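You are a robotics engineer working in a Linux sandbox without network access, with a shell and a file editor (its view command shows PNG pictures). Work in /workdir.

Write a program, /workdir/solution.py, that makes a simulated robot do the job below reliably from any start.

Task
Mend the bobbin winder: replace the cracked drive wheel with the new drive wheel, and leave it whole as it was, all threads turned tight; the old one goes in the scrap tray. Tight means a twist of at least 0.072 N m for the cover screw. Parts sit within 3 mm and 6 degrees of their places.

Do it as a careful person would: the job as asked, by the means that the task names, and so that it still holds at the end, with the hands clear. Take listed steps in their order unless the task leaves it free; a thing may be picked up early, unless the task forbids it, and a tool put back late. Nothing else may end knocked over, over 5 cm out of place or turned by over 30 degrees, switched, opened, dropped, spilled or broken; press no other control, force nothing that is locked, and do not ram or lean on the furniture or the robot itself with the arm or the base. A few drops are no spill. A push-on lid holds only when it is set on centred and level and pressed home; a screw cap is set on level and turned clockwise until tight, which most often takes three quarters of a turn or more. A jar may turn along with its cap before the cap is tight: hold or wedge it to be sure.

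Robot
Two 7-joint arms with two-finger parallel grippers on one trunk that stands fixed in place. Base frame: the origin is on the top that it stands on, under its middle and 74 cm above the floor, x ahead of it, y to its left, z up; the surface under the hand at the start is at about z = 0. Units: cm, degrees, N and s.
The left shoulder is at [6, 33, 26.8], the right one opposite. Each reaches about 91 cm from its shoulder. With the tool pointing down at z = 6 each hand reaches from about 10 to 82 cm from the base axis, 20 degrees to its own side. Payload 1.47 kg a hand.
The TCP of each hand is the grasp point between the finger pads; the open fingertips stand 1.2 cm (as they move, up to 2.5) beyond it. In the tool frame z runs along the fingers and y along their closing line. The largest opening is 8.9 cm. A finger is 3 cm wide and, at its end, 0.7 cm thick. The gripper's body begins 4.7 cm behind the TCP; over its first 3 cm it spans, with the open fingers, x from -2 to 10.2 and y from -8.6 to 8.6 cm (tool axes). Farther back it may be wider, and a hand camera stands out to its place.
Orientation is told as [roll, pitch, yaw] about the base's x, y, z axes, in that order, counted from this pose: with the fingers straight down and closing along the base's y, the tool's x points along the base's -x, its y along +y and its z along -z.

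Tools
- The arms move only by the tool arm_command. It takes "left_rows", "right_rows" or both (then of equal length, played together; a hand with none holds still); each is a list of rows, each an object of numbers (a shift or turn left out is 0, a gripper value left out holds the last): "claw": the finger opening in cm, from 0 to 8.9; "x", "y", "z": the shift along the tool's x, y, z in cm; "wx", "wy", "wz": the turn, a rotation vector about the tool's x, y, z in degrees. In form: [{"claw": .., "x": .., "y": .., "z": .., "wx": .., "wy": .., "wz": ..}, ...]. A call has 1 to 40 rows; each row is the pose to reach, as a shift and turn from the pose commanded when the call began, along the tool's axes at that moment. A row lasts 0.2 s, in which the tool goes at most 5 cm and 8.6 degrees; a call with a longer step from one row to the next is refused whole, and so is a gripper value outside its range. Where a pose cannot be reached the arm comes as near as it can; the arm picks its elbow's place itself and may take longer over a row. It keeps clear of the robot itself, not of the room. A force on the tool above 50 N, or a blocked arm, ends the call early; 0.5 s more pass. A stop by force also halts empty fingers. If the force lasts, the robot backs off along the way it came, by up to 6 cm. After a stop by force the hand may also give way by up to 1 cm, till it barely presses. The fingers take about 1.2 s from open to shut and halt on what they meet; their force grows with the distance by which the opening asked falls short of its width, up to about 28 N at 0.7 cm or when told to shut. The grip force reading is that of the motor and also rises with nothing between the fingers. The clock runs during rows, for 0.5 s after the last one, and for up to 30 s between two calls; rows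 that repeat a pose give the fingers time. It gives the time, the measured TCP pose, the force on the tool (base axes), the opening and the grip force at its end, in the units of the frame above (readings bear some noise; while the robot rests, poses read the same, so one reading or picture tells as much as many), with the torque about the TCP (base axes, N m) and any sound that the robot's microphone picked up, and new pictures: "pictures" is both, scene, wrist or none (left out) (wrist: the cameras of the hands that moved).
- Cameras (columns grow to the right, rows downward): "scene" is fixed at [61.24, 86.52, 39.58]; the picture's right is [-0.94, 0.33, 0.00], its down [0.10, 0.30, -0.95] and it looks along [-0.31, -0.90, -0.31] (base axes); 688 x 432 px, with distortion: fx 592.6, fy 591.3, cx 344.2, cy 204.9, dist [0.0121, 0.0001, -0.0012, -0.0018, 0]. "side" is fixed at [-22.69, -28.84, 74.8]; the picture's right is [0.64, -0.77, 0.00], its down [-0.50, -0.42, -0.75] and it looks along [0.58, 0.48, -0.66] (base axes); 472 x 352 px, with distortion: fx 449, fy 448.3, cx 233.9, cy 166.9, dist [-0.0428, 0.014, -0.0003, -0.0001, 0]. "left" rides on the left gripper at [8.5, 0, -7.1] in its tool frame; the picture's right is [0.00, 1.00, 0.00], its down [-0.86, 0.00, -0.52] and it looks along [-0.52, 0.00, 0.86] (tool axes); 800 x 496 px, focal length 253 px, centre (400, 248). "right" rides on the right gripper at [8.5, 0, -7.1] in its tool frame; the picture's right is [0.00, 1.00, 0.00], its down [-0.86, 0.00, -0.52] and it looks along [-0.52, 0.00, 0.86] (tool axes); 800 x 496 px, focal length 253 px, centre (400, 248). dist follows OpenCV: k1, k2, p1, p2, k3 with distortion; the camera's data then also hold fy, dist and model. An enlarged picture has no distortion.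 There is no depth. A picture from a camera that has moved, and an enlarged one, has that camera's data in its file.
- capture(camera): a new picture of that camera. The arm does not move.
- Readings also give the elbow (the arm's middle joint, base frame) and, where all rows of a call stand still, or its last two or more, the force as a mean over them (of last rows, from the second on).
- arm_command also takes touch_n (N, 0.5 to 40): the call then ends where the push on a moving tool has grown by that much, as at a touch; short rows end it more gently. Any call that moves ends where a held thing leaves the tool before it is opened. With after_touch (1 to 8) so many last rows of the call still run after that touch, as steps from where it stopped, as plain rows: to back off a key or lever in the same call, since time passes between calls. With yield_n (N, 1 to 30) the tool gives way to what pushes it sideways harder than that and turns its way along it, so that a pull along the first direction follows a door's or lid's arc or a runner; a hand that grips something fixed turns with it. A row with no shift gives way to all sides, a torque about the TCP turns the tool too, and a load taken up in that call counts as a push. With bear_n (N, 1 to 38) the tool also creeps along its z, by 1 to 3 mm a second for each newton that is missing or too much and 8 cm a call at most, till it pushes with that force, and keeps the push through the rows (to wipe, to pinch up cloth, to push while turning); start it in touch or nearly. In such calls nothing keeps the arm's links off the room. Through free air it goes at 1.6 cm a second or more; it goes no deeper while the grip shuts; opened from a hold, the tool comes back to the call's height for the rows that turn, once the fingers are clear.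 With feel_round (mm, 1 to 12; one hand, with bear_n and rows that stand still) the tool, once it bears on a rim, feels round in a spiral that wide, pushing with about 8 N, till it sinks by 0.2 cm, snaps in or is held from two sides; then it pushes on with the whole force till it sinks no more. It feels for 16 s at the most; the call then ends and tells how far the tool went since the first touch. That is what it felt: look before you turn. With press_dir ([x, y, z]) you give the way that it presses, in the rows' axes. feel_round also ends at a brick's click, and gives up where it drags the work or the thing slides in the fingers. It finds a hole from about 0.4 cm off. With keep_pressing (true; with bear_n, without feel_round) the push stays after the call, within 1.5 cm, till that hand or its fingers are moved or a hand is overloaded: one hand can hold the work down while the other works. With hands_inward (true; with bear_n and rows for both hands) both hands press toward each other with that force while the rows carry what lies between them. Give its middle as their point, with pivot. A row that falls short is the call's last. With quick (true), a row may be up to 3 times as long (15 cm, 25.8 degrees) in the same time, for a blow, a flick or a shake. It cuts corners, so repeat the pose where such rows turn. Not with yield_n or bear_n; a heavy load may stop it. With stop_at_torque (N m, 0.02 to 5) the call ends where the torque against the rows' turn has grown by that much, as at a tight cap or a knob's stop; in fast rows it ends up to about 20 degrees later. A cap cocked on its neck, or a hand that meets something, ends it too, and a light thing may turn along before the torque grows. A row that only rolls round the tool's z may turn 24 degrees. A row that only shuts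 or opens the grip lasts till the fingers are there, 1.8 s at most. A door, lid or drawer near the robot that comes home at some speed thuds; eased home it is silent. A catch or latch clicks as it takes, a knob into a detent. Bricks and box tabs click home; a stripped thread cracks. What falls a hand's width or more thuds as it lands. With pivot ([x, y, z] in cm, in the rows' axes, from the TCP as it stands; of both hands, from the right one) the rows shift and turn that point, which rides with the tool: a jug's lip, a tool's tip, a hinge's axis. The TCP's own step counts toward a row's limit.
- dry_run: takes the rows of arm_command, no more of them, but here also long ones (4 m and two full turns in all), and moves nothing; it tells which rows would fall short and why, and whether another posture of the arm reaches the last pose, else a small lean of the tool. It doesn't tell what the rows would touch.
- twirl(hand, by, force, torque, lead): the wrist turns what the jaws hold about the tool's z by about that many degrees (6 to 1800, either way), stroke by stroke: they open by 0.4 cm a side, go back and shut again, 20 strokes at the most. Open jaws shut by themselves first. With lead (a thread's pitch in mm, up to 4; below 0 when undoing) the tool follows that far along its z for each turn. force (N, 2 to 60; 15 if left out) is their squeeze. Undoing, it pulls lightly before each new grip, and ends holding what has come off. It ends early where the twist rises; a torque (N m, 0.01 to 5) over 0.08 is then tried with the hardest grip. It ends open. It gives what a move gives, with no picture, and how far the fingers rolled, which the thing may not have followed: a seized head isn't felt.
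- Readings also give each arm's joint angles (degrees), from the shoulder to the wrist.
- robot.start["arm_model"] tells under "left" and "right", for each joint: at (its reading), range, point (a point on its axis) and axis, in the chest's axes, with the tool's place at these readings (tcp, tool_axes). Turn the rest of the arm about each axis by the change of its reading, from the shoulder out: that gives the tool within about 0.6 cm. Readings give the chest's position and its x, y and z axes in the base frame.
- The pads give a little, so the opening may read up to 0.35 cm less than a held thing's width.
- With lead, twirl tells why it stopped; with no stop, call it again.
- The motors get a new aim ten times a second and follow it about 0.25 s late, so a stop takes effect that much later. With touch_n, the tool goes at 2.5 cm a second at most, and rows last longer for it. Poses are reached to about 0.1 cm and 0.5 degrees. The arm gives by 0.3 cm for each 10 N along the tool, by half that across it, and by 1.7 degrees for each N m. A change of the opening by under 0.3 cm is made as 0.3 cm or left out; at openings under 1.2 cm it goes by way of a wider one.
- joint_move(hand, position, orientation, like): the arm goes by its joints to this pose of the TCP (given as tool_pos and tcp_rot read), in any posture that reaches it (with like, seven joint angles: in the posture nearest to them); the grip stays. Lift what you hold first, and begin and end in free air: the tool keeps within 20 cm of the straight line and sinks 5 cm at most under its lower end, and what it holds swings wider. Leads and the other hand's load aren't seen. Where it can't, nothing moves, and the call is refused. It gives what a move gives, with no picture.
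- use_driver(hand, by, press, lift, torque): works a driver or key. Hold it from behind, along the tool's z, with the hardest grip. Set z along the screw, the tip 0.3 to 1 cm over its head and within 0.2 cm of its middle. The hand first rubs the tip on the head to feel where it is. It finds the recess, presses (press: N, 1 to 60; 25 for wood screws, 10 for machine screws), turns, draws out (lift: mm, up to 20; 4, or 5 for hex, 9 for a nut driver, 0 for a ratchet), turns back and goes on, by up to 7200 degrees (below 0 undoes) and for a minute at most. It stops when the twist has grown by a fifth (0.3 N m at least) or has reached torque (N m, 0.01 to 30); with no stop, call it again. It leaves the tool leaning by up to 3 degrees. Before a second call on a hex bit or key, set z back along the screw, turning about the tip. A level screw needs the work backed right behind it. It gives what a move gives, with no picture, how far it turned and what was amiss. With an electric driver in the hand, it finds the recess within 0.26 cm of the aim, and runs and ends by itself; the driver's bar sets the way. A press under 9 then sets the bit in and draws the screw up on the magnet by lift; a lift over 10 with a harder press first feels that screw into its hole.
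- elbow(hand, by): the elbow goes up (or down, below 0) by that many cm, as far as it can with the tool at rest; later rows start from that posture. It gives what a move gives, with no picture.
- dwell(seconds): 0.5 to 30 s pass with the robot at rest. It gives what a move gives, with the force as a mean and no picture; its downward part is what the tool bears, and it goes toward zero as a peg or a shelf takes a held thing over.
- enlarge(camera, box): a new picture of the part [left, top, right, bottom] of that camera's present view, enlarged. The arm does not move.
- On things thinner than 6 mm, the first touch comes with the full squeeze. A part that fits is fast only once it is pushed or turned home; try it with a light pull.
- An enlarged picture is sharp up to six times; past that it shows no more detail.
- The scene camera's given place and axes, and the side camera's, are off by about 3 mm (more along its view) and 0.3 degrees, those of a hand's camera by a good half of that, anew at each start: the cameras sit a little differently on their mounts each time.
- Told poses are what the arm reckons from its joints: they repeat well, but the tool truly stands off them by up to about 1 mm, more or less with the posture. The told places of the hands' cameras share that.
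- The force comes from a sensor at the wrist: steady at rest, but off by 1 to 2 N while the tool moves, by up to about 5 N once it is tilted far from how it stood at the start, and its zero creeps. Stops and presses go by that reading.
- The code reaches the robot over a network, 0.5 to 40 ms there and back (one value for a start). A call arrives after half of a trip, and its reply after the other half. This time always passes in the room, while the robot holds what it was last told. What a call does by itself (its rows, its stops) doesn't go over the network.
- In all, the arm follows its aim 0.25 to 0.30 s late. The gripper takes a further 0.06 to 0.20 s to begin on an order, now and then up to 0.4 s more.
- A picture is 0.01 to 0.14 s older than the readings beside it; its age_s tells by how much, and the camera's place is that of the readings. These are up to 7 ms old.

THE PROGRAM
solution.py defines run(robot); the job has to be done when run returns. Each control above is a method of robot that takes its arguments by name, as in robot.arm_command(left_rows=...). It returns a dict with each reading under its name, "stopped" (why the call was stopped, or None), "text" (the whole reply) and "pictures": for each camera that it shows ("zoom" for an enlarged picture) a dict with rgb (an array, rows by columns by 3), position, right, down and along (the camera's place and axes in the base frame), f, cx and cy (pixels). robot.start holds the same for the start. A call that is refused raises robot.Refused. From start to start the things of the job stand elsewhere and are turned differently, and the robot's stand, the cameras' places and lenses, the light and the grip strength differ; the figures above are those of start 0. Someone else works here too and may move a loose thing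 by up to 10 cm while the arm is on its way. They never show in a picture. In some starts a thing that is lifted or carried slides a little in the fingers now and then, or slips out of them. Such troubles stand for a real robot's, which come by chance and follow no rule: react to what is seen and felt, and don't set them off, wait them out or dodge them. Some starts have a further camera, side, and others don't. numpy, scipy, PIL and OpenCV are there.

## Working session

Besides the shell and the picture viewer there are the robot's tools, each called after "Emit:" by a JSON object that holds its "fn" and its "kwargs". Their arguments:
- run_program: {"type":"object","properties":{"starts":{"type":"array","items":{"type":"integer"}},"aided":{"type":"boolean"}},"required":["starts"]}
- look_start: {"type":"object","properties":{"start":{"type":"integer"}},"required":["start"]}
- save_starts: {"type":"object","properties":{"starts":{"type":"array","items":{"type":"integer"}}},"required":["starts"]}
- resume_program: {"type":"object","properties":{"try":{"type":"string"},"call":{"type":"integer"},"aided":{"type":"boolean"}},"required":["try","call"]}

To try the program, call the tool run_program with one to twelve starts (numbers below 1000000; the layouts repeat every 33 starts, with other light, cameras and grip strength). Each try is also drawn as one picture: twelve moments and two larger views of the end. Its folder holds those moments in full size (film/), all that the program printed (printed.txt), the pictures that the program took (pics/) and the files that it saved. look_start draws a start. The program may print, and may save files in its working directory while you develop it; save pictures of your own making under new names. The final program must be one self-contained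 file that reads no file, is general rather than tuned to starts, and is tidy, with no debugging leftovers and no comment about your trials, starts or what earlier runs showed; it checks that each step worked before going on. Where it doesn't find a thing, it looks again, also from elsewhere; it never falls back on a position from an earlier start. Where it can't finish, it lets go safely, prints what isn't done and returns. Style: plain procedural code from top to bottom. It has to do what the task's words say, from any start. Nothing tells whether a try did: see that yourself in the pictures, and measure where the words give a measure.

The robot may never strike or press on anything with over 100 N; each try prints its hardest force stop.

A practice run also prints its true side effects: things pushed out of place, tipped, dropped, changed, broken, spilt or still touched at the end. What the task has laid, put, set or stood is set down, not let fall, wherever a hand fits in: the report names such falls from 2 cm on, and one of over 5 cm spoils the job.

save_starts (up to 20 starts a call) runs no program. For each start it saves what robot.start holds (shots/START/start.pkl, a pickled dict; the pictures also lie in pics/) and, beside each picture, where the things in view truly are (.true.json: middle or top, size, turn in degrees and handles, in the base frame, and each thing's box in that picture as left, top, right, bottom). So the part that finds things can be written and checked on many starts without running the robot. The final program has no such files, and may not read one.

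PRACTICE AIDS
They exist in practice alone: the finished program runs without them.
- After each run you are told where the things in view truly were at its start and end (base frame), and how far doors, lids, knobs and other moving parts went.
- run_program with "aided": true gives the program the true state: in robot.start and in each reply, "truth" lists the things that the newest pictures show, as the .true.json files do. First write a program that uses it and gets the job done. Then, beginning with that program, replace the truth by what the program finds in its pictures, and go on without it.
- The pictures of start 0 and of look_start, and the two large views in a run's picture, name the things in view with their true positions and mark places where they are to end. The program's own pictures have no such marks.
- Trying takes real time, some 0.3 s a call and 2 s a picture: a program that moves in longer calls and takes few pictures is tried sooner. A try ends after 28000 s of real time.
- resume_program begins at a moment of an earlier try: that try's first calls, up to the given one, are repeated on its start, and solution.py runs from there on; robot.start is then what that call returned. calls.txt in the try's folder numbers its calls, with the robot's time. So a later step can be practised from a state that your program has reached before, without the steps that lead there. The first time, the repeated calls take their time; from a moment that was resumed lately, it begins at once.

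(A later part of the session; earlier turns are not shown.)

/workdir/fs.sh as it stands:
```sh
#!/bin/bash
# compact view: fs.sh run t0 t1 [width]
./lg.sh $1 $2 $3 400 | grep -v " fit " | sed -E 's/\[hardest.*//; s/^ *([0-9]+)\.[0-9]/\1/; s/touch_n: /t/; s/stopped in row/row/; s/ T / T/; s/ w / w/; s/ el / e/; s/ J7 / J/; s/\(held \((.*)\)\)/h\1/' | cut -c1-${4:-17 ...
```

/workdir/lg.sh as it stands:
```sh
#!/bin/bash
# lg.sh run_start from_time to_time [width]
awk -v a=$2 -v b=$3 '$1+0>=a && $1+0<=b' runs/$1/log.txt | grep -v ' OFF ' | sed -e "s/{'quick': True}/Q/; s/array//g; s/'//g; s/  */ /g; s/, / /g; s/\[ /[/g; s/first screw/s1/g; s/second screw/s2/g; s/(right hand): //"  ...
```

View /workdir/runs/044_start21/film.png

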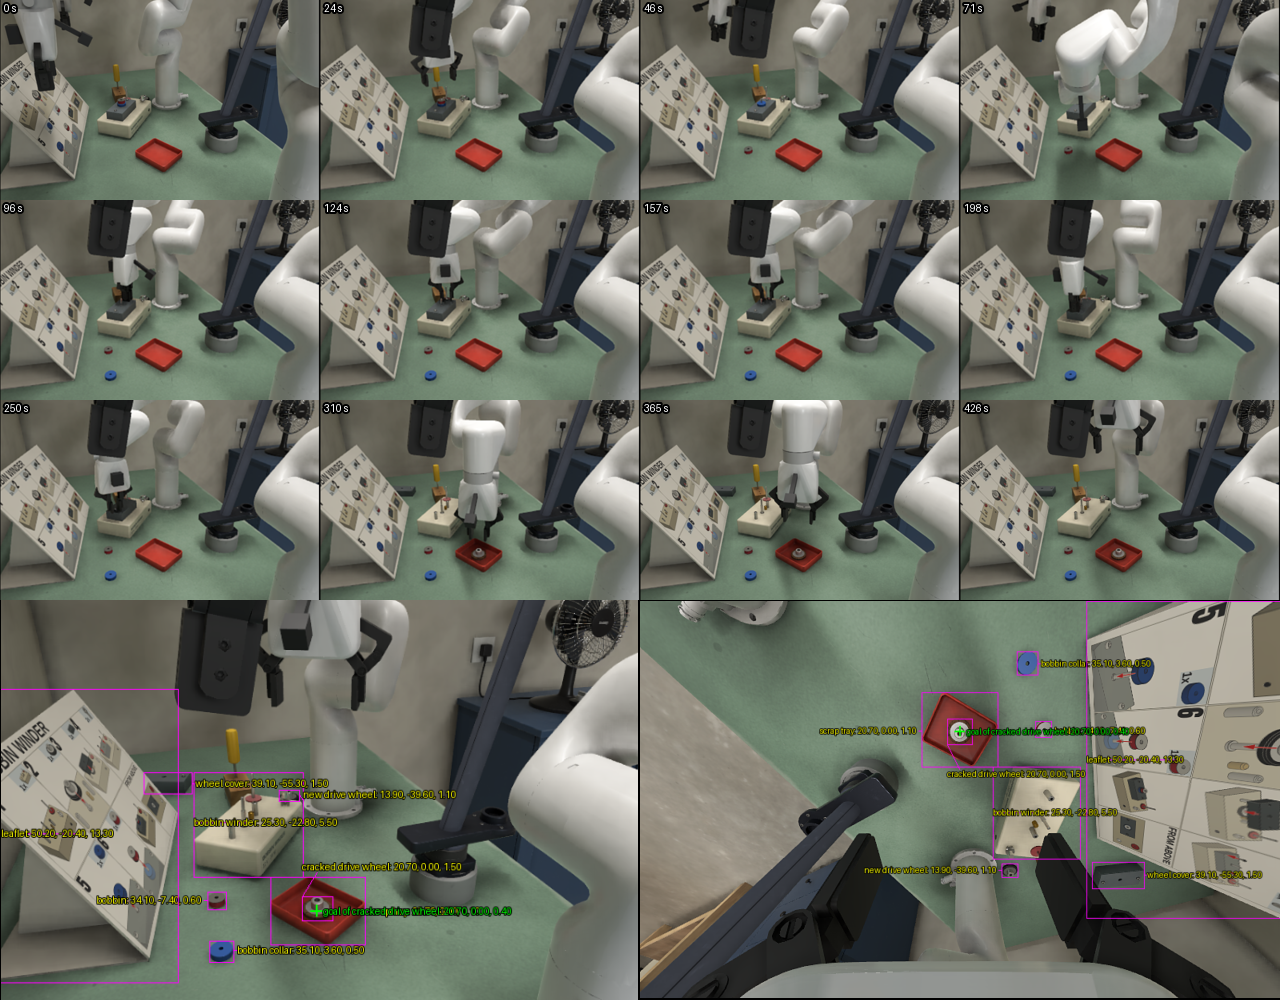

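```bash
cd /workdir && cat runs/032_start10/printed.txt; echo; grep -n -iE "above|blocked|overload|50 N" runs/044_start16/log.txt runs/044_start23/log.txt | cut -c1-330; grep -n "MISHAP" runs/044_start{16,22,23,27}/log.txt | cut -c1-150
```

```text
Trying again: the fingers did not close on the new wheel.
  t 312.8 step 9
Trying again: the new wheel slipped out of the fingers.
  t 326.7 step 9
Trying again: the cover slipped out of the fingers.
  t 373.3 step 10
Trying again: the cover does not go down to its seat.
  t 413.3 step 10
Trying again: the screwdriver does not drive the first screw.
  t 505.8 step 11
Trying again: the screwdriver does not drive the first screw.
  t 552.9 step 11
Trying again: the screwdriver does not drive the second screw.
  t 615.7 step 12
The bobbin winder is mended.
t 756.8 cpu 29

runs/044_start23/log.txt:235: 345.0 #272     r 3  [29.8, -19.6, 9.36] [-0.1, 0.4, 165.1] F [4.9, -3.1, 0.1] T -0.05 w 5.8 el 55 J7 36 ('held', array([ 29.86, -19.65,   6.27])) stopped in row 3 (right hand): the force on the tool passed its limit at 50 N (the readings are from after the stop); the commanded pose is now the me ['s
runs/044_start23/log.txt:243: 348.3 #276     r 2 {'touch_n': 10} [29.7, -19.61, 14.27] [-0.2, 0.0, 165.3] F [0.0, 0.0, -0.6] T 0.0 w 5.8 el 54 J7 35 ('held', array([ 29.74, -19.65,  11.18]))  ['stops so far: 1, the hardest at 50 N']
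runs/044_start23/log.txt:244: 351.8 #279     r 12 {'quick': True} [42.33, -48.58, 5.2] [0.1, 0.0, 160.1] F [-0.1, 0.1, -0.2] T 0.01 w 5.8 el 56 J7 -5 ('held', array([ 42.36, -48.64,   2.11]))  ['stops so far: 1, the hardest at 50 N']
runs/044_start23/log.txt:246: 354.4 #281     r 11 {'touch_n': 3} [42.46, -48.6, 3.22] [0.1, 0.1, 160.1] F [-0.4, 0.1, 0.7] T 0.0 w 5.8 el 55 J7 -6 ('held', array([ 42.5 , -48.66,   0.13])) stopped in row 10 (right hand): TOUCH ['stops so far: 1, the hardest at 50 N']
runs/044_start23/log.txt:247: 355.6 #282     r 1  [42.47, -48.6, 3.22] [0.1, 0.1, 160.1] F [-0.1, 0.0, 0.3] T 0.01 w 8.03 el 55 J7 -6   ['stops so far: 1, the hardest at 50 N']
runs/044_start23/log.txt:248: 356.5 #283     r 2  [42.31, -48.58, 9.55] [0.2, 0.1, 160.0] F [-0.1, -0.4, -0.3] T 0.01 w 8.03 el 56 J7 -3   ['stops so far: 1, the hardest at 50 N']
runs/044_start23/log.txt:253: 357.5 #287     r 1 {'quick': True} [42.4, -48.68, 11.11] [0.2, 0.1, 160.1] F [-0.2, -0.1, 0.2] T 0.0 w 8.03 el 56 J7 -2   ['stops so far: 1, the hardest at 50 N']
runs/044_start23/log.txt:258: 358.7 #290     r 1 {'quick': True} [41.84, -48.32, 8.65] [0.1, 0.0, 160.1] F [-0.4, -0.1, 0.2] T 0.0 w 8.03 el 56 J7 -3   ['stops so far: 1, the hardest at 50 N']
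runs/044_start23/log.txt:259: 359.5 #292     r 1  [41.86, -48.34, 6.09] [0.1, 0.0, 159.6] F [0.0, 0.1, -0.1] T 0.01 w 8.03 el 56 J7 -4   ['stops so far: 1, the hardest at 50 N']
runs/044_start23/log.txt:260: 361.2 #293     r 6 {'touch_n': 5} [41.88, -48.36, 3.13] [0.1, 0.0, 159.6] F [0.2, 0.1, 0.4] T 0.01 w 8.03 el 55 J7 -6   ['stops so far: 1, the hardest at 50 N']
runs/044_start23/log.txt:261: 363.4 #294     r 1  [41.87, -48.36, 3.14] [0.1, 0.0, 159.6] F [0.3, 0.1, 0.7] T 0.0 w 5.8 el 55 J7 -6   ['stops so far: 1, the hardest at 50 N']
runs/044_start23/log.txt:262: 364.9 #295     r 5 {'touch_n': 12} [41.83, -48.37, 5.29] [0.1, 0.0, 159.6] F [0.1, 0.2, -0.4] T 0.01 w 5.8 el 56 J7 -4 ('held', array([ 41.82, -48.38,   2.15]))  ['stops so far: 1, the hardest at 50 N']
runs/044_start23/log.txt:263: 369.4 #299     r 16 {'quick': True} [38.11, -21.97, 18.17] [0.2, 0.0, -14.8] F [-0.3, -0.3, -0.7] T 0.01 w 5.8 el 56 J7 -142 ('held', array([ 38.12, -21.95,  15.03]))  ['stops so far: 1, the hardest at 50 N']
runs/044_start23/log.txt:268: 370.7 #302     r 2 {'quick': True} [29.14, -19.62, 16.73] [0.1, 0.1, -13.8] F [0.0, -0.4, -0.8] T 0.01 w 5.8 el 53 J7 -133 ('held', array([ 29.14, -19.61,  13.59]))  ['stops so far: 1, the hardest at 50 N']
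runs/044_start23/log.txt:271: 371.7 #304     r 1  [29.25, -19.53, 15.2] [0.0, 0.2, -13.8] F [-0.1, -0.1, -0.2] T 0.01 w 5.8 el 54 J7 -133 ('held', array([ 29.19, -19.5 ,  12.05]))  ['stops so far: 1, the hardest at 50 N']
runs/044_start23/log.txt:272: 377.6 #306     r 27 {'touch_n': 4} [29.24, -19.53, 9.86] [0.5, 0.3, -13.8] F [0.0, -0.2, -0.5] T 0.01 w 5.8 el 55 J7 -133 ('held', array([ 29.18, -19.48,   6.71]))  ['stops so far: 1, the hardest at 50 N']
runs/044_start23/log.txt:275: 379.7 #310     r 6  [29.31, -19.55, 9.75] [0.5, 0.3, -13.8] F [0.2, -0.1, -0.2] T 0.0 w 5.8 el 55 J7 -134 ('held', array([ 29.25, -19.5 ,   6.6 ]))  ['stops so far: 1, the hardest at 50 N']
runs/044_start23/log.txt:278: 381.1 #314     r 3  [29.29, -19.54, 9.66] [0.5, 0.3, -13.8] F [0.1, -0.1, -0.3] T 0.01 w 5.8 el 55 J7 -134 ('held', array([ 29.23, -19.49,   6.51]))  ['stops so far: 1, the hardest at 50 N']
runs/044_start23/log.txt:281: 382.6 #318     r 3  [29.33, -19.56, 9.55] [0.5, 0.3, -13.8] F [-0.1, -0.1, -0.2] T 0.0 w 5.8 el 55 J7 -134 ('held', array([ 29.27, -19.51,   6.4 ]))  ['stops so far: 1, the hardest at 50 N']
runs/044_start23/log.txt:284: 384.0 #322     r 3  [29.31, -19.56, 9.42] [0.5, 0.3, -13.8] F [0.1, 0.0, -0.4] T 0.01 w 5.8 el 55 J7 -134 ('held', array([ 29.25, -19.51,   6.27]))  ['stops so far: 1, the hardest at 50 N']
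runs/044_start23/log.txt:287: 385.4 #326     r 3  [29.3, -19.55, 9.32] [0.5, 0.3, -13.8] F [0.0, -0.1, -0.1] T 0.01 w 5.8 el 55 J7 -134 ('held', array([ 29.24, -19.5 ,   6.17]))  ['stops so far: 1, the hardest at 50 N']
runs/044_start23/log.txt:290: 386.9 #330     r 3  [29.3, -19.57, 9.12] [0.5, 0.1, -13.9] F [-0.6, 0.4, -2.4] T -0.01 w 5.8 el 55 J7 -133 ('held', array([ 29.25, -19.52,   5.97]))  ['stops so far: 1, the hardest at 50 N']
runs/044_start23/log.txt:293: 389.5 #334     r 9  [29.31, -19.55, 8.87] [0.5, 0.3, -13.8] F [-0.4, 0.0, 0.0] T 0.0 w 5.8 el 55 J7 -134 ('held', array([ 29.25, -19.5 ,   5.72]))  ['stops so far: 1, the hardest at 50 N']
runs/044_start23/log.txt:294: 391.3 #335     r 6 {'touch_n': 7} [29.4, -19.55, 8.66] [0.4, 0.0, -13.9] F [-0.1, -0.2, 0.4] T 0.0 w 5.8 el 55 J7 -133 ('held', array([ 29.36, -19.5 ,   5.51])) stopped in row 6 (right hand): TOUCH ['stops so far: 1, the hardest at 50 N']
runs/044_start23/log.txt:295: 392.5 #336     r 1  [29.4, -19.56, 8.65] [0.4, 0.0, -13.9] F [-0.1, -0.4, 0.0] T 0.01 w 8.03 el 55 J7 -133   ['stops so far: 1, the hardest at 50 N']
runs/044_start23/log.txt:296: 393.5 #337     r 2  [29.36, -19.56, 15.09] [0.5, -0.1, -13.9] F [-0.1, -0.3, 0.1] T 0.0 w 8.03 el 53 J7 -133   ['stops so far: 1, the hardest at 50 N']
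runs/044_start23/log.txt:299: 396.6 #341     r 12 {'quick': True} [33.44, -20.66, 14.39] [-0.1, -0.2, -159.9] F [-0.1, 0.2, 0.3] T 0.01 w 2.02 el 55 J7 -6   ['stops so far: 1, the hardest at 50 N']
runs/044_start23/log.txt:303: 398.5 #344     r 1  [33.57, -20.63, 12.21] [0.0, -0.2, -159.9] F [0.1, -0.3, 0.7] T 0.0 w 2.02 el 55 J7 -6   ['stops so far: 1, the hardest at 50 N']
runs/044_start23/log.txt:304: 401.2 #345     r 12 {'touch_n': 3} [33.53, -20.63, 10.93] [0.1, 0.0, -159.9] F [-0.5, -0.1, 0.8] T 0.02 w 2.02 el 56 J7 -6  stopped in row 11 (right hand): TOUCH ['stops so far: 1, the hardest at 50 N']
runs/044_start23/log.txt:305: 402.4 #348     r 1 {'quick': True} [33.51, -20.6, 10.93] [0.0, 0.0, -159.9] F [-1.0, 1.8, 0.4] T 0.0 w 0.86 el 56 J7 -6   ['stops so far: 1, the hardest at 50 N']
runs/044_start23/log.txt:306: 404.2 #349     r 6 {'quick': True} [33.48, -20.64, 10.92] [0.0, -0.1, 79.7] F [-1.2, 0.2, 0.0] T 0.01 w 0.86 el 54 J7 102   ['stops so far: 1, the hardest at 50 N']
runs/044_start23/log.txt:307: 407.8 #350     r 13 {'quick': True} [33.46, -20.61, 10.95] [-0.1, -0.4, -40.1] F [-0.2, -0.2, 1.5] T 0.01 w 2.02 el 56 J7 -115   ['stops so far: 1, the hardest at 50 N']
runs/044_start23/log.txt:308: 409.1 #351     r 1 {'quick': True} [33.48, -20.59, 10.95] [0.0, -0.3, -40.0] F [1.4, 1.2, 0.4] T 0.02 w 0.86 el 56 J7 -115   ['stops so far: 1, the hardest at 50 N']
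runs/044_start23/log.txt:309: 411.9 #352     r 11 {'quick': True} [33.48, -20.6, 10.91] [-0.1, -0.1, 79.7] F [-1.7, -0.2, 4.2] T 0.07 w 0.86 el 54 J7 103   ['stops so far: 1, the hardest at 50 N']
runs/044_start23/log.txt:310: 415.9 #353     r 13 {'quick': True} [33.46, -20.61, 10.95] [0.2, 0.0, -39.9] F [0.5, -0.1, 0.8] T 0.02 w 1.94 el 56 J7 -116   ['stops so far: 1, the hardest at 50 N']
runs/044_start23/log.txt:311: 417.0 #354     r 1 {'quick': True} [33.49, -20.61, 10.92] [0.2, 0.0, -39.9] F [0.4, -0.4, 2.7] T 0.01 w 0.86 el 56 J7 -116   ['stops so far: 1, the hardest at 50 N']
runs/044_start23/log.txt:312: 419.8 #355     r 11 {'quick': True} [33.48, -20.6, 10.91] [0.0, 0.0, 79.9] F [-0.9, -0.1, 3.6] T 0.04 w 0.86 el 54 J7 104   ['stops so far: 1, the hardest at 50 N']
runs/044_start23/log.txt:313: 423.1 #356     r 13 {'quick': True} [33.49, -20.59, 10.94] [0.1, -0.1, -39.8] F [-0.5, 0.0, 2.6] T 0.02 w 1.94 el 56 J7 -115   ['stops so far: 1, the hardest at 50 N']
runs/044_start23/log.txt:314: 424.7 #357     r 1 {'quick': True} [33.49, -20.61, 10.92] [0.0, 0.0, -39.8] F [-0.4, 0.0, 3.0] T -0.01 w 0.86 el 56 J7 -115   ['stops so far: 1, the hardest at 50 N']
runs/044_start23/log.txt:315: 427.5 #358     r 11 {'quick': True} [33.48, -20.6, 10.91] [0.0, -0.1, 80.0] F [-1.5, -0.5, 3.9] T 0.06 w 0.86 el 54 J7 104   ['stops so far: 1, the hardest at 50 N']
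runs/044_start23/log.txt:316: 431.2 #359     r 13 {'quick': True} [33.48, -20.59, 10.94] [0.0, -0.1, -39.7] F [-0.9, -0.2, 2.5] T 0.04 w 1.94 el 56 J7 -114   ['stops so far: 1, the hardest at 50 N']
runs/044_start23/log.txt:317: 432.8 #360     r 1 {'quick': True} [33.48, -20.6, 10.93] [0.0, 0.0, -39.9] F [0.4, 0.2, 0.3] T 0.01 w 0.86 el 56 J7 -114   ['stops so far: 1, the hardest at 50 N']
runs/044_start23/log.txt:318: 435.6 #361     r 11 {'quick': True} [33.48, -20.61, 10.91] [0.1, -0.1, 79.7] F [-1.5, -0.4, 3.8] T 0.08 w 0.86 el 54 J7 105   ['stops so far: 1, the hardest at 50 N']
runs/044_start23/log.txt:319: 439.1 #362     r 13 {'quick': True} [33.49, -20.6, 10.94] [-0.2, 0.1, -39.8] F [-0.5, 0.0, 2.1] T 0.02 w 2.02 el 56 J7 -114   ['stops so far: 1, the hardest at 50 N']
runs/044_start23/log.txt:320: 440.7 #363     r 1 {'quick': True} [33.51, -20.61, 10.93] [-0.2, 0.2, -39.8] F [-0.2, -0.8, 3.0] T 0.0 w 0.86 el 56 J7 -114   ['stops so far: 1, the hardest at 50 N']
runs/044_start23/log.txt:321: 443.5 #364     r 11 {'quick': True} [33.52, -20.6, 10.9] [0.0, 0.0, 79.8] F [-0.7, -0.8, 3.7] T 0.05 w 0.86 el 54 J7 105   ['stops so far: 1, the hardest at 50 N']
runs/044_start23/log.txt:322: 446.8 #365     r 13 {'quick': True} [33.56, -20.6, 10.94] [0.0, 0.0, -40.0] F [0.3, -0.3, 1.0] T 0.0 w 2.02 el 56 J7 -114   ['stops so far: 1, the hardest at 50 N']
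runs/044_start23/log.txt:323: 448.4 #366     r 1 {'quick': True} [33.54, -20.63, 10.91] [-0.1, 0.0, -40.0] F [-1.3, -1.6, 3.4] T 0.01 w 0.86 el 56 J7 -114   ['stops so far: 1, the hardest at 50 N']
runs/044_start23/log.txt:324: 451.1 #367     r 11 {'quick': True} [33.52, -20.6, 10.91] [0.0, 0.0, 79.5] F [-1.1, 0.4, 3.9] T 0.01 w 0.86 el 55 J7 106   ['stops so far: 1, the hardest at 50 N']
runs/044_start23/log.txt:325: 454.7 #368     r 13 {'quick': True} [33.54, -20.61, 10.94] [0.3, 0.0, -40.0] F [0.4, -0.1, 2.2] T 0.03 w 1.94 el 56 J7 -114   ['stops so far: 1, the hardest at 50 N']
runs/044_start23/log.txt:326: 456.1 #369     r 1 {'quick': True} [33.52, -20.63, 10.92] [0.2, 0.0, -40.1] F [-1.1, -0.9, 3.5] T 0.0 w 0.86 el 56 J7 -114   ['stops so far: 1, the hardest at 50 N']
runs/044_start23/log.txt:327: 458.8 #370     r 11 {'quick': True} [33.52, -20.61, 10.9] [0.1, -0.1, 80.0] F [-0.4, 0.3, 3.7] T 0.07 w 0.86 el 55 J7 105   ['stops so far: 1, the hardest at 50 N']
runs/044_start23/log.txt:328: 462.4 #371     r 13 {'quick': True} [33.55, -20.58, 10.93] [0.1, -0.1, -39.9] F [-0.5, -0.2, 2.5] T -0.02 w 1.94 el 56 J7 -113   ['stops so far: 1, the hardest at 50 N']
runs/044_start23/log.txt:329: 463.8 #372     r 1 {'quick': True} [33.51, -20.62, 10.91] [0.0, -0.1, -39.8] F [-1.8, -0.9, 4.2] T 0.02 w 0.86 el 56 J7 -114   ['stops so far: 1, the hardest at 50 N']
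runs/044_start23/log.txt:330: 466.5 #373     r 11 {'quick': True} [33.51, -20.62, 10.9] [0.0, -0.1, 79.9] F [-1.4, -1.4, 4.3] T 0.08 w 0.86 el 55 J7 106   ['stops so far: 1, the hardest at 50 N']
runs/044_start23/log.txt:331: 470.5 #374     r 13 {'quick': True} [33.52, -20.62, 10.93] [0.1, 0.0, -40.0] F [-0.3, -0.1, 2.6] T 0.02 w 1.94 el 56 J7 -113   ['stops so far: 1, the hardest at 50 N']
runs/044_start23/log.txt:332: 472.1 #375     r 1 {'quick': True} [33.53, -20.63, 10.91] [0.0, 0.0, -40.0] F [-0.2, -0.3, 2.8] T 0.0 w 0.86 el 56 J7 -113   ['stops so far: 1, the hardest at 50 N']
runs/044_start23/log.txt:333: 474.2 #376     r 8 {'quick': True} [33.53, -20.63, 10.9] [-0.1, -0.1, 141.7] F [-0.6, -0.7, 3.5] T 0.04 w 0.86 el 56 J7 51   ['stops so far: 1, the hardest at 50 N']
runs/044_start23/log.txt:334: 475.4 #377     r 1  [33.58, -20.57, 10.92] [-0.3, 0.0, 141.5] F [0.9, 1.3, 3.1] T -0.01 w 1.94 el 55 J7 51   ['stops so far: 1, the hardest at 50 N']
runs/044_start23/log.txt:335: 476.1 #378     r 1  [33.49, -20.63, 14.34] [-0.2, 0.0, 141.6] F [0.1, -0.1, 0.3] T 0.0 w 1.94 el 55 J7 50   ['stops so far: 1, the hardest at 50 N']
runs/044_start23/log.txt:340: 478.7 #383     r 8 {'quick': True} [24.91, -18.47, 14.34] [0.1, 0.0, -140.0] F [-0.2, 0.4, -0.4] T 0.0 w 1.94 el 51 J7 -11   ['stops so far: 1, the hardest at 50 N']
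runs/044_start23/log.txt:344: 480.6 #386     r 1  [24.88, -18.54, 12.1] [0.1, -0.1, -140.1] F [-0.2, -0.1, -0.3] T 0.01 w 1.94 el 52 J7 -11   ['stops so far: 1, the hardest at 50 N']
runs/044_start23/log.txt:345: 483.3 #387     r 12 {'touch_n': 3} [24.94, -18.49, 10.92] [0.1, 0.0, -140.0] F [-0.2, -0.3, 0.5] T 0.0 w 1.94 el 53 J7 -11  stopped in row 11 (right hand): TOUCH ['stops so far: 1, the hardest at 50 N']
runs/044_start23/log.txt:346: 484.7 #390     r 1 {'quick': True} [24.95, -18.5, 10.92] [0.1, 0.0, -140.0] F [0.6, -0.9, 0.1] T 0.0 w 0.86 el 53 J7 -11   ['stops so far: 1, the hardest at 50 N']
runs/044_start23/log.txt:347: 486.4 #391     r 6 {'quick': True} [24.95, -18.52, 10.89] [0.0, -0.2, 99.9] F [-0.1, -0.6, 0.2] T 0.03 w 0.86 el 50 J7 92   ['stops so far: 1, the hardest at 50 N']
runs/044_start23/log.txt:348: 490.0 #392     r 13 {'quick': True} [24.95, -18.52, 10.94] [0.0, -0.1, -19.8] F [0.0, -0.1, 0.2] T 0.0 w 1.94 el 52 J7 -114   ['stops so far: 1, the hardest at 50 N']
runs/044_start23/log.txt:349: 491.1 #393     r 1 {'quick': True} [24.95, -18.52, 10.93] [0.0, -0.1, -19.8] F [0.1, 0.1, 0.0] T 0.0 w 0.86 el 53 J7 -114   ['stops so far: 1, the hardest at 50 N']
runs/044_start23/log.txt:350: 493.9 #394     r 11 {'quick': True} [24.94, -18.51, 10.89] [0.0, 0.0, 99.7] F [-0.5, -1.4, 3.2] T 0.1 w 0.86 el 50 J7 93   ['stops so far: 1, the hardest at 50 N']
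runs/044_start23/log.txt:351: 497.5 #395     r 13 {'quick': True} [24.95, -18.5, 10.93] [0.0, 0.0, -19.9] F [0.4, 0.1, 0.7] T 0.0 w 1.94 el 53 J7 -114   ['stops so far: 1, the hardest at 50 N']
runs/044_start23/log.txt:352: 498.6 #396     r 1 {'quick': True} [24.95, -18.52, 10.92] [-0.1, 0.1, -19.9] F [-0.1, -0.5, 0.1] T 0.0 w 0.86 el 53 J7 -114   ['stops so far: 1, the hardest at 50 N']
runs/044_start23/log.txt:353: 501.4 #397     r 11 {'quick': True} [24.94, -18.52, 10.89] [0.0, 0.0, 99.6] F [-0.7, -1.4, 3.6] T 0.09 w 0.86 el 50 J7 93   ['stops so far: 1, the hardest at 50 N']
< truncated lines 89-119 >
...] F [0.1, -0.1, -0.6] T 0.0 w 2.56 el 54 J7 -37 ('held', array([ 33.5 , -20.62,  10.  ]))  ['stops so far: 1, the hardest at 50 N']
runs/044_start23/log.txt:395: 579.8 #442     r 10 {'touch_n': 4} [33.48, -20.6, 20.85] [0.4, -0.1, -120.2] F [-0.1, 0.3, 0.0] T 0.0 w 2.56 el 54 J7 -37 ('held', array([ 33.47, -20.58,   8.6 ])) stopped in row 10 (right hand): TOUCH ['stops so far: 1, the hardest at 50 N']
runs/044_start23/log.txt:396: 580.6 #443     r 1 {'quick': True} [33.53, -20.55, 20.85] [0.4, -0.3, -130.2] F [-1.7, -1.3, 7.7] T -0.01 w 2.56 el 54 J7 -28 ('held', array([ 33.49, -20.56,   8.6 ]))  ['stops so far: 1, the hardest at 50 N']
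runs/044_start23/log.txt:397: 581.3 #444     r 1 {'quick': True} [33.48, -20.57, 20.85] [0.5, 0.0, -140.2] F [-1.9, -0.3, 7.6] T 0.0 w 2.56 el 54 J7 -19 ('held', array([ 33.5 , -20.55,   8.6 ]))  ['stops so far: 1, the hardest at 50 N']
runs/044_start23/log.txt:398: 582.1 #445     r 1 {'quick': True} [33.49, -20.57, 20.86] [0.5, 0.1, -150.2] F [-2.0, -0.2, 7.4] T -0.01 w 2.56 el 54 J7 -10 ('held', array([ 33.54, -20.54,   8.61]))  ['stops so far: 1, the hardest at 50 N']
runs/044_start23/log.txt:399: 582.9 #446     r 1 {'quick': True} [33.55, -20.59, 20.87] [0.4, -0.1, -160.0] F [-1.4, -0.3, 6.9] T 0.0 w 2.56 el 54 J7 -1 ('held', array([ 33.55, -20.56,   8.62]))  ['stops so far: 1, the hardest at 50 N']
runs/044_start23/log.txt:400: 583.6 #447     r 1 {'quick': True} [33.53, -20.6, 20.85] [0.4, 0.0, -170.1] F [-0.8, 0.1, 6.5] T -0.03 w 2.56 el 54 J7 8 ('held', array([ 33.56, -20.57,   8.6 ]))  ['stops so far: 1, the hardest at 50 N']
runs/044_start23/log.txt:401: 584.4 #448     r 1 {'quick': True} [33.52, -20.58, 20.72] [0.3, 0.2, 180.0] F [-0.3, 0.4, 5.9] T 0.02 w 2.56 el 54 J7 16 ('held', array([ 33.6 , -20.54,   8.47]))  ['stops so far: 1, the hardest at 50 N']
runs/044_start23/log.txt:402: 585.1 #449     r 1 {'quick': True} [33.53, -20.56, 20.72] [0.5, 0.2, 170.6] F [-1.3, -0.9, 5.8] T 0.31 w 2.56 el 54 J7 25 ('held', array([ 33.61, -20.57,   8.47]))  ['stops so far: 1, the hardest at 50 N']
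runs/044_start23/log.txt:403: 585.9 #450     r 1 {'quick': True} [33.52, -20.55, 20.72] [0.5, 0.2, 173.5] F [-0.1, -1.1, 5.5] T -0.03 w 2.56 el 54 J7 23 ('held', array([ 33.6 , -20.56,   8.47]))  ['stops so far: 1, the hardest at 50 N']
runs/044_start23/log.txt:404: 587.3 #451     r 4  [33.5, -20.61, 20.9] [0.5, 0.1, 173.6] F [0.3, -0.3, -0.6] T -0.01 w 2.56 el 54 J7 22 ('held', array([ 33.55, -20.61,   8.65]))  ['stops so far: 1, the hardest at 50 N']
runs/044_start23/log.txt:405: 590.2 #452     r 12 {'touch_n': 6} [33.48, -20.64, 24.44] [0.4, 0.2, 173.6] F [0.2, -0.3, -0.6] T 0.0 w 2.56 el 54 J7 22 ('held', array([ 33.56, -20.63,  12.19]))  ['stops so far: 1, the hardest at 50 N']
runs/044_start23/log.txt:407: 592.2 #455     r 7 {'quick': True} [24.94, -18.51, 24.59] [0.7, -0.4, -140.1] F [0.1, -0.1, -0.6] T 0.0 w 2.56 el 50 J7 -11 ('held', array([ 24.93, -18.58,  12.34]))  ['stops so far: 1, the hardest at 50 N']
runs/044_start23/log.txt:412: 595.0 #460     r 5 {'quick': True} [24.89, -18.55, 22.28] [0.3, 0.5, -100.1] F [0.4, 0.2, -0.4] T 0.0 w 2.56 el 50 J7 -44 ('held', array([ 24.9 , -18.52,  10.02]))  ['stops so far: 1, the hardest at 50 N']
runs/044_start23/log.txt:413: 597.6 #461     r 10 {'touch_n': 4} [24.93, -18.56, 20.82] [0.2, 0.5, -100.2] F [-0.1, -0.2, 0.6] T 0.0 w 2.56 el 50 J7 -44 ('held', array([ 24.91, -18.53,   8.56])) stopped in row 10 (right hand): TOUCH ['stops so far: 1, the hardest at 50 N']
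runs/044_start23/log.txt:414: 598.4 #462     r 1 {'quick': True} [24.98, -18.53, 20.85] [0.1, 0.3, -110.1] F [-1.7, -1.4, 8.3] T -0.01 w 2.56 el 50 J7 -36 ('held', array([ 24.94, -18.53,   8.59]))  ['stops so far: 1, the hardest at 50 N']
runs/044_start23/log.txt:415: 599.2 #463     r 1 {'quick': True} [24.96, -18.52, 20.84] [0.2, 0.5, -120.1] F [-1.6, -1.2, 7.9] T -0.01 w 2.56 el 50 J7 -28 ('held', array([ 24.96, -18.49,   8.58]))  ['stops so far: 1, the hardest at 50 N']
runs/044_start23/log.txt:416: 599.9 #464     r 1 {'quick': True} [25.02, -18.44, 20.83] [0.3, 0.3, -130.0] F [-1.6, -0.7, 7.5] T 0.0 w 2.56 el 50 J7 -19 ('held', array([ 25.01, -18.45,   8.57]))  ['stops so far: 1, the hardest at 50 N']
runs/044_start23/log.txt:417: 600.7 #465     r 1 {'quick': True} [24.98, -18.44, 20.84] [0.5, 0.5, -139.9] F [-0.4, -0.8, 7.6] T 0.0 w 2.56 el 50 J7 -11 ('held', array([ 25.03, -18.46,   8.58]))  ['stops so far: 1, the hardest at 50 N']
runs/044_start23/log.txt:418: 601.5 #466     r 1 {'quick': True} [25.0, -18.41, 20.84] [0.6, 0.4, -149.7] F [-0.7, -1.5, 7.4] T -0.01 w 2.56 el 50 J7 -2 ('held', array([ 25.04, -18.46,   8.58]))  ['stops so far: 1, the hardest at 50 N']
runs/044_start23/log.txt:419: 602.2 #467     r 1 {'quick': True} [25.01, -18.42, 20.82] [0.6, 0.4, -159.8] F [0.1, -1.3, 7.0] T -0.02 w 2.56 el 49 J7 6 ('held', array([ 25.04, -18.48,   8.56]))  ['stops so far: 1, the hardest at 50 N']
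runs/044_start23/log.txt:420: 603.0 #468     r 1 {'quick': True} [24.98, -18.4, 20.74] [0.7, 0.6, -169.8] F [0.6, -1.6, 4.8] T 0.01 w 2.56 el 49 J7 14 ('held', array([ 25.04, -18.48,   8.48]))  ['stops so far: 1, the hardest at 50 N']
runs/044_start23/log.txt:421: 603.7 #469     r 1 {'quick': True} [24.98, -18.44, 20.74] [0.6, 0.6, -179.0] F [-0.3, -0.8, 5.7] T 0.4 w 2.56 el 49 J7 22 ('held', array([ 25.03, -18.5 ,   8.48]))  ['stops so far: 1, the hardest at 50 N']
runs/044_start23/log.txt:422: 604.5 #470     r 1 {'quick': True} [24.96, -18.43, 20.74] [0.6, 0.7, -176.2] F [-1.0, -1.3, 6.0] T -0.02 w 2.56 el 49 J7 20 ('held', array([ 25.03, -18.49,   8.48]))  ['stops so far: 1, the hardest at 50 N']
runs/044_start23/log.txt:423: 605.9 #471     r 4  [24.97, -18.48, 20.93] [0.6, 0.6, -176.1] F [0.1, 0.0, -0.6] T -0.01 w 2.56 el 49 J7 20 ('held', array([ 25.02, -18.54,   8.67]))  ['stops so far: 1, the hardest at 50 N']
runs/044_start23/log.txt:424: 608.8 #472     r 12 {'touch_n': 6} [24.95, -18.5, 24.44] [0.6, 0.6, -176.2] F [0.3, 0.0, -0.8] T 0.0 w 2.56 el 49 J7 20 ('held', array([ 25.  , -18.56,  12.18]))  ['stops so far: 1, the hardest at 50 N']
runs/044_start23/log.txt:426: 612.0 #475     r 12 {'quick': True} [51.88, -35.79, 20.2] [0.5, 0.3, 174.3] F [0.0, 0.1, -0.8] T 0.0 w 2.56 el 56 J7 3 ('held', array([ 51.86, -35.83,   7.94]))  ['stops so far: 1, the hardest at 50 N']
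runs/044_start23/log.txt:429: 613.0 #478     r 1 {'quick': True} [51.8, -35.74, 18.68] [0.5, 0.2, 174.3] F [0.1, -0.1, -0.4] T 0.0 w 2.56 el 56 J7 3 ('held', array([ 51.76, -35.78,   6.42]))  ['stops so far: 1, the hardest at 50 N']
runs/044_start23/log.txt:431: 613.8 #480     r 1  [51.81, -35.78, 17.23] [0.0, 1.1, 174.3] F [0.2, -0.1, -0.6] T 0.0 w 2.56 el 56 J7 2 ('held', array([ 51.84, -35.71,   5.  ]))  ['stops so far: 1, the hardest at 50 N']
runs/044_start23/log.txt:432: 616.5 #482     r 24 {'touch_n': 4} [51.81, -35.78, 15.64] [0.0, 1.0, 174.3] F [-0.2, -0.1, 0.4] T -0.01 w 2.56 el 56 J7 2 ('held', array([ 51.82, -35.71,   3.41])) stopped in row 11 (right hand): TOUCH ['stops so far: 1, the hardest at 50 N']
runs/044_start23/log.txt:433: 621.5 #483     r 4 {'bear_n': 9, 'feel_round': 3} [51.93, -35.8, 12.74] [0.3, 1.2, 174.5] F [-0.5, -0.3, 0.7] T -0.01 w 2.56 el 55 J7 3 ('held', array([ 51.98, -35.79,   0.51])) stopped in row 4 (right hand): it sank and bears again, or is held from two sides; the commanded pose is now the measured 
runs/044_start23/log.txt:434: 622.8 #484     r 1  [51.92, -35.8, 12.74] [0.3, 1.2, 174.5] F [-0.1, -0.1, 0.1] T 0.0 w 4.97 el 55 J7 3   ['stops so far: 1, the hardest at 50 N']
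runs/044_start23/log.txt:435: 623.8 #485     r 2  [51.88, -35.79, 21.55] [0.3, 1.2, 174.5] F [0.2, -0.1, -0.5] T -0.01 w 4.97 el 56 J7 2   ['stops so far: 1, the hardest at 50 N']
runs/044_start23/log.txt:438: 625.7 #489     r 6 {'quick': True} [37.6, -9.59, 9.13] [0.2, -0.1, -99.8] F [-0.1, 0.0, 0.2] T 0.0 w 4.97 el 56 J7 -44   ['stops so far: 1, the hardest at 50 N']
runs/044_start23/log.txt:441: 626.6 #492     r 1 {'quick': True} [37.66, -9.63, 6.43] [0.1, 0.0, -100.2] F [0.1, 0.2, -0.2] T 0.0 w 4.97 el 56 J7 -42   ['stops so far: 1, the hardest at 50 N']
runs/044_start23/log.txt:442: 627.4 #494     r 1  [37.58, -9.66, 3.89] [0.1, 0.0, -100.2] F [-0.1, 0.1, 0.2] T 0.0 w 4.97 el 55 J7 -40   ['stops so far: 1, the hardest at 50 N']
runs/044_start23/log.txt:443: 628.5 #495     r 3 {'touch_n': 5} [37.67, -9.63, 2.64] [0.1, 0.0, -100.1] F [-0.1, -0.1, -0.1] T 0.0 w 4.97 el 55 J7 -38   ['stops so far: 1, the hardest at 50 N']
runs/044_start23/log.txt:444: 630.1 #496     r 1  [37.67, -9.63, 2.63] [0.2, 0.0, -100.1] F [0.0, 0.1, 0.2] T 0.0 w 2.99 el 55 J7 -38   ['stops so far: 1, the hardest at 50 N']
runs/044_start23/log.txt:445: 631.6 #497     r 5 {'touch_n': 12} [37.64, -9.67, 4.83] [0.1, 0.0, -100.1] F [0.0, 0.1, -0.2] T -0.01 w 2.99 el 55 J7 -40 ('held', array([37.57, -9.68,  2.2 ]))  ['stops so far: 1, the hardest at 50 N']
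runs/044_start23/log.txt:446: 633.6 #500     r 6 {'quick': True} [29.31, -19.64, 17.72] [0.1, 0.0, -153.9] F [-0.3, 0.1, 0.2] T -0.01 w 2.99 el 52 J7 -7 ('held', array([ 29.26, -19.59,  15.09]))  ['stops so far: 1, the hardest at 50 N']
runs/044_start23/log.txt:449: 634.6 #503     r 1 {'quick': True} [29.26, -19.6, 16.23] [0.1, -0.2, -153.7] F [0.0, -0.1, 0.2] T 0.0 w 2.99 el 53 J7 -7 ('held', array([ 29.21, -19.55,  13.6 ]))  ['stops so far: 1, the hardest at 50 N']
runs/044_start23/log.txt:452: 635.5 #505     r 1  [29.23, -19.55, 14.62] [0.2, -0.2, -153.7] F [-0.3, -0.1, -0.1] T 0.0 w 2.99 el 53 J7 -7 ('held', array([ 29.2 , -19.59,  11.99]))  ['stops so far: 1, the hardest at 50 N']
runs/044_start23/log.txt:453: 639.9 #507     r 19 {'touch_n': 4} [29.26, -19.54, 11.25] [0.1, -0.2, -153.7] F [-0.2, 0.1, 0.6] T 0.0 w 2.99 el 54 J7 -7 ('held', array([ 29.23, -19.58,   8.62])) stopped in row 19 (right hand): TOUCH ['stops so far: 1, the hardest at 50 N']
runs/044_start23/log.txt:454: 641.1 #508     r 1  [29.26, -19.55, 11.24] [0.1, -0.2, -153.7] F [0.0, -0.2, 0.0] T 0.0 w 4.79 el 54 J7 -7   ['stops so far: 1, the hardest at 50 N']
runs/044_start23/log.txt:455: 641.8 #509     r 1  [29.34, -19.57, 16.06] [0.1, 0.1, -153.7] F [0.1, 0.1, 0.7] T -0.01 w 4.79 el 53 J7 -7   ['stops so far: 1, the hardest at 50 N']
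runs/044_start23/log.txt:458: 643.3 #513     r 1 {'quick': True} [29.21, -19.6, 18.01] [0.1, -0.2, -159.8] F [0.1, 0.1, 0.0] T -0.01 w 1.3 el 52 J7 -2   ['stops so far: 1, the hardest at 50 N']
runs/044_start23/log.txt:461: 644.5 #515     r 2  [29.24, -19.58, 12.85] [0.1, -0.3, -159.8] F [0.1, 0.1, 0.2] T 0.0 w 1.3 el 54 J7 -2   ['stops so far: 1, the hardest at 50 N']
runs/044_start23/log.txt:462: 646.5 #516     r 10 {'touch_n': 4} [29.17, -19.54, 12.06] [0.1, -0.2, -159.8] F [-0.2, 0.0, 1.6] T 0.0 w 1.3 el 54 J7 -2  stopped in row 7 (right hand): TOUCH ['stops so far: 1, the hardest at 50 N']
runs/044_start23/log.txt:463: 649.8 #517     r 14 {'bear_n': 38} [29.25, -19.48, 11.92] [0.2, -0.3, -159.6] F [-16.4, -6.4, 36.0] T 0.01 w 1.33 el 54 J7 -2   ['heard: snap', 'stops so far: 1, the hardest at 50 N']
runs/044_start23/log.txt:464: 650.8 #518     r 2  [29.08, -19.74, 16.52] [-0.2, 0.4, -160.6] F [-0.7, 0.1, 0.0] T -0.01 w 4.82 el 52 J7 -1   ['stops so far: 1, the hardest at 50 N']
runs/044_start23/log.txt:469: 653.0 #522     r 6 {'quick': True} [30.58, -4.55, 9.28] [-0.1, -0.1, -139.9] F [-0.1, -0.1, 0.2] T -0.01 w 4.54 el 56 J7 5   ['stops so far: 1, the hardest at 50 N']
runs/044_start23/log.txt:472: 653.9 #525     r 1 {'quick': True} [30.67, -4.69, 6.83] [-0.1, 0.0, -139.9] F [-0.3, 0.1, 0.2] T -0.01 w 4.54 el 56 J7 8   ['stops so far: 1, the hardest at 50 N']
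runs/044_start23/log.txt:473: 654.6 #527     r 1  [30.65, -4.66, 4.32] [-0.1, 0.0, -139.9] F [-0.2, 0.0, 0.2] T -0.01 w 4.54 el 56 J7 13   ['stops so far: 1, the hardest at 50 N']
runs/044_start23/log.txt:474: 656.0 #528     r 4 {'touch_n': 5} [30.62, -4.66, 2.71] [-0.1, 0.1, -139.9] F [-0.3, 0.1, 0.2] T 0.0 w 4.54 el 55 J7 16   ['stops so far: 1, the hardest at 50 N']
runs/044_start23/log.txt:475: 657.6 #529     r 1  [30.61, -4.66, 2.72] [-0.1, 0.1, -139.9] F [-0.2, 0.1, 0.3] T 0.0 w 2.45 el 55 J7 16   ['stops so far: 1, the hardest at 50 N']
runs/044_start23/log.txt:476: 659.1 #530     r 5 {'touch_n': 12} [30.58, -4.65, 4.91] [-0.1, 0.1, -139.9] F [-0.2, -0.2, 0.0] T -0.01 w 2.45 el 56 J7 12 ('held', array([30.61, -4.63,  2.18]))  ['stops so far: 1, the hardest at 50 N']
runs/044_start23/log.txt:477: 661.1 #533     r 6 {'quick': True} [29.2, -19.47, 17.78] [-0.3, 0.1, -153.8] F [-0.2, -0.2, -0.5] T -0.01 w 2.45 el 52 J7 -8 ('held', array([ 29.23, -19.45,  15.05]))  ['stops so far: 1, the hardest at 50 N']
runs/044_start23/log.txt:480: 662.1 #536     r 1 {'quick': True} [29.17, -19.63, 16.34] [0.0, 0.0, -153.8] F [-0.3, -0.2, -0.3] T 0.0 w 2.45 el 53 J7 -8 ('held', array([ 29.2 , -19.63,  13.61]))  ['stops so far: 1, the hardest at 50 N']
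runs/044_start23/log.txt:483: 663.0 #538     r 1  [29.22, -19.6, 14.78] [0.1, 0.1, -153.7] F [-0.1, -0.1, 0.1] T 0.0 w 2.45 el 53 J7 -8 ('held', array([ 29.25, -19.58,  12.04]))  ['stops so far: 1, the hardest at 50 N']
runs/044_start23/log.txt:484: 665.2 #540     r 15 {'touch_n': 4} [29.23, -19.61, 13.57] [0.1, 0.1, -153.8] F [-0.1, 0.1, 0.0] T 0.0 w 2.45 el 53 J7 -8 ('held', array([ 29.26, -19.59,  10.83])) stopped in row 8 (right hand): TOUCH ['stops so far: 1, the hardest at 50 N']
runs/044_start23/log.txt:485: 671.7 #541     r 4 {'bear_n': 9, 'feel_round': 3} [29.22, -19.62, 12.12] [-0.3, 0.2, -153.6] F [-0.8, 0.6, 1.0] T -0.01 w 2.45 el 54 J7 -8 ('held', array([ 29.25, -19.58,   9.38])) stopped in row 4 (right hand): it sank and bears again, or is held from two sides; the commanded pose is now the measur
runs/044_start23/log.txt:486: 672.9 #542     r 1  [29.21, -19.62, 12.11] [-0.3, 0.2, -153.6] F [0.1, 0.0, 0.2] T 0.0 w 4.57 el 54 J7 -8   ['stops so far: 1, the hardest at 50 N']
runs/044_start23/log.txt:487: 674.0 #543     r 2  [29.22, -19.6, 17.1] [-0.3, 0.2, -153.6] F [-0.1, -0.1, -0.1] T 0.0 w 4.57 el 52 J7 -8   ['stops so far: 1, the hardest at 50 N']
runs/044_start23/log.txt:489: 675.1 #545     r 2  [29.2, -19.67, 25.08] [-0.3, 0.3, -153.6] F [0.1, 0.1, -0.2] T 0.0 w 4.57 el 51 J7 -8   ['stops so far: 1, the hardest at 50 N']
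runs/044_start16/log.txt:290: 437.2 #328 MISHAP <run_path>.Mishap: the first screw does not turn with the fingers
runs/044_start22/log.txt:319: 473.1 #362 MISHAP <run_path>.Mishap: the first screw does not turn with the fingers
runs/044_start23/log.txt:241: 345.0 #273 MISHAP <run_path>.Mishap: cannot see how the cover lies over the winder
runs/044_start27/log.txt:423: 589.5 #473 MISHAP <run_path>.Mishap: the collar slipped out of the fingers
runs/044_start27/log.txt:427: 593.4 #477 MISHAP <run_path>.Mishap: the hand cannot get at the collar
runs/044_start27/log.txt:431: 597.4 #481 MISHAP <run_path>.Mishap: the hand cannot get at the collar
```

```bash
cd /workdir && sed -i 's/s\/\\\[hardest.\*\/\/;/s\/\\[?stops so far.*\/\/;/' fs.sh && cat fs.sh | tail -1 | cut -c1-120; ./fs.sh 044_start23 333 346 150 | head -24; echo ----; grep -n "passed its" runs/044_start16/log.txt | cut -c1-40 | head -3; grep -E "STEP" runs/044_start16/log.txt | cut -c1-60 | sed -n 9,13p
```

```text
./lg.sh $1 $2 $3 400 | grep -v " fit " | sed -E 's/\[?stops so far.*//; s/^ *([0-9]+)\.[0-9]/\1/; s/touch_n: /t/; s/stop
337 #252 r 27 {t4} [29.53 -19.64 9.78] [0.0 0.1 165.2] F [0.1 0.0 -0.5] T0.01 w5.8 e55 J35 h[29.57 -19.69 6.69] 
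337 #255 POSTS [-0.01 -0.01 -0.25] [-0. 0.01 -0.23] [-0.1 0.1] [0.06 0.06] [1.91 2.07] [0 0]
339 #256 r 3 [29.55 -19.62 9.69] [0.0 0.1 165.2] F [0.3 -0.2 -0.3] T0.01 w5.8 e55 J35 h[29.59 -19.67 6.6 ] 
339 #259 POSTS [-0.03 -0. -0.15] [-0.03 0.01 -0.15] [-0.1 0.12] [0.06 0.06] [1.91 2.09] [0 0]
340 #260 r 3 [29.54 -19.6 9.54] [0.0 0.1 165.2] F [-0.3 -0.2 -0.5] T0.01 w5.8 e55 J35 h[29.58 -19.65 6.45] 
340 #263 POSTS [-0.03 -0.01 -0.03] [-0.02 0.01 -0.02] [-0.12 0.12] [0.04 0.06] [1.9 2.09] [0 0]
342 #264 r 3 [29.55 -19.63 9.44] [0.0 0.1 165.2] F [-0.3 -0.2 -0.8] T0.0 w5.8 e55 J35 h[29.59 -19.68 6.35] 
342 #267 POSTS [-0.03 -0.01 0.09] [-0.02 0.01 0.1 ] [-0.12 0.09] [0.06 0.06] [1.89 2.04] [0 0]
343 #268 r 3 [29.53 -19.61 9.32] [0.0 0.1 165.2] F [-0.3 0.0 -0.5] T0.01 w5.8 e55 J35 h[29.57 -19.66 6.23] 
343 #271 POSTS [-0.03 -0.01 0.2 ] [-0.02 0.01 0.22] [-0.1 0.04] [0.03 0.03] [1.91 2.02] [0 0]
345 #272 r 3 [29.8 -19.6 9.36] [-0.1 0.4 165.1] F [4.9 -3.1 0.1] T-0.05 w5.8 e55 J36 h[29.86 -19.65 6.27] row 3 the force on the tool passed its limit
345 #273 MISHAP <run_path>.Mishap: cannot see how the cover lies over the winder
345 #275 truth [(in winder [32.1 -20.3 5.5] -14.0 0) (ive wheel [29.2 -19.6 6.9] 119.0 0) (eel cover [29.2 -19.4 7.8] -15.0 3) (bobbin [30.6 -4.6 0.6]
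----
461: 692.4 #509     r 14 {'bear_n': 38} 
 288.8 #206 STEP new wheel seat ()
 314.4 #231 STEP cover seat ()
 353.7 #285 STEP None run_in ('first screw',)
 524.0 #376 STEP None run_in ('second screw',)
 606.9 #418 STEP driver tighten ('first screw',)
```

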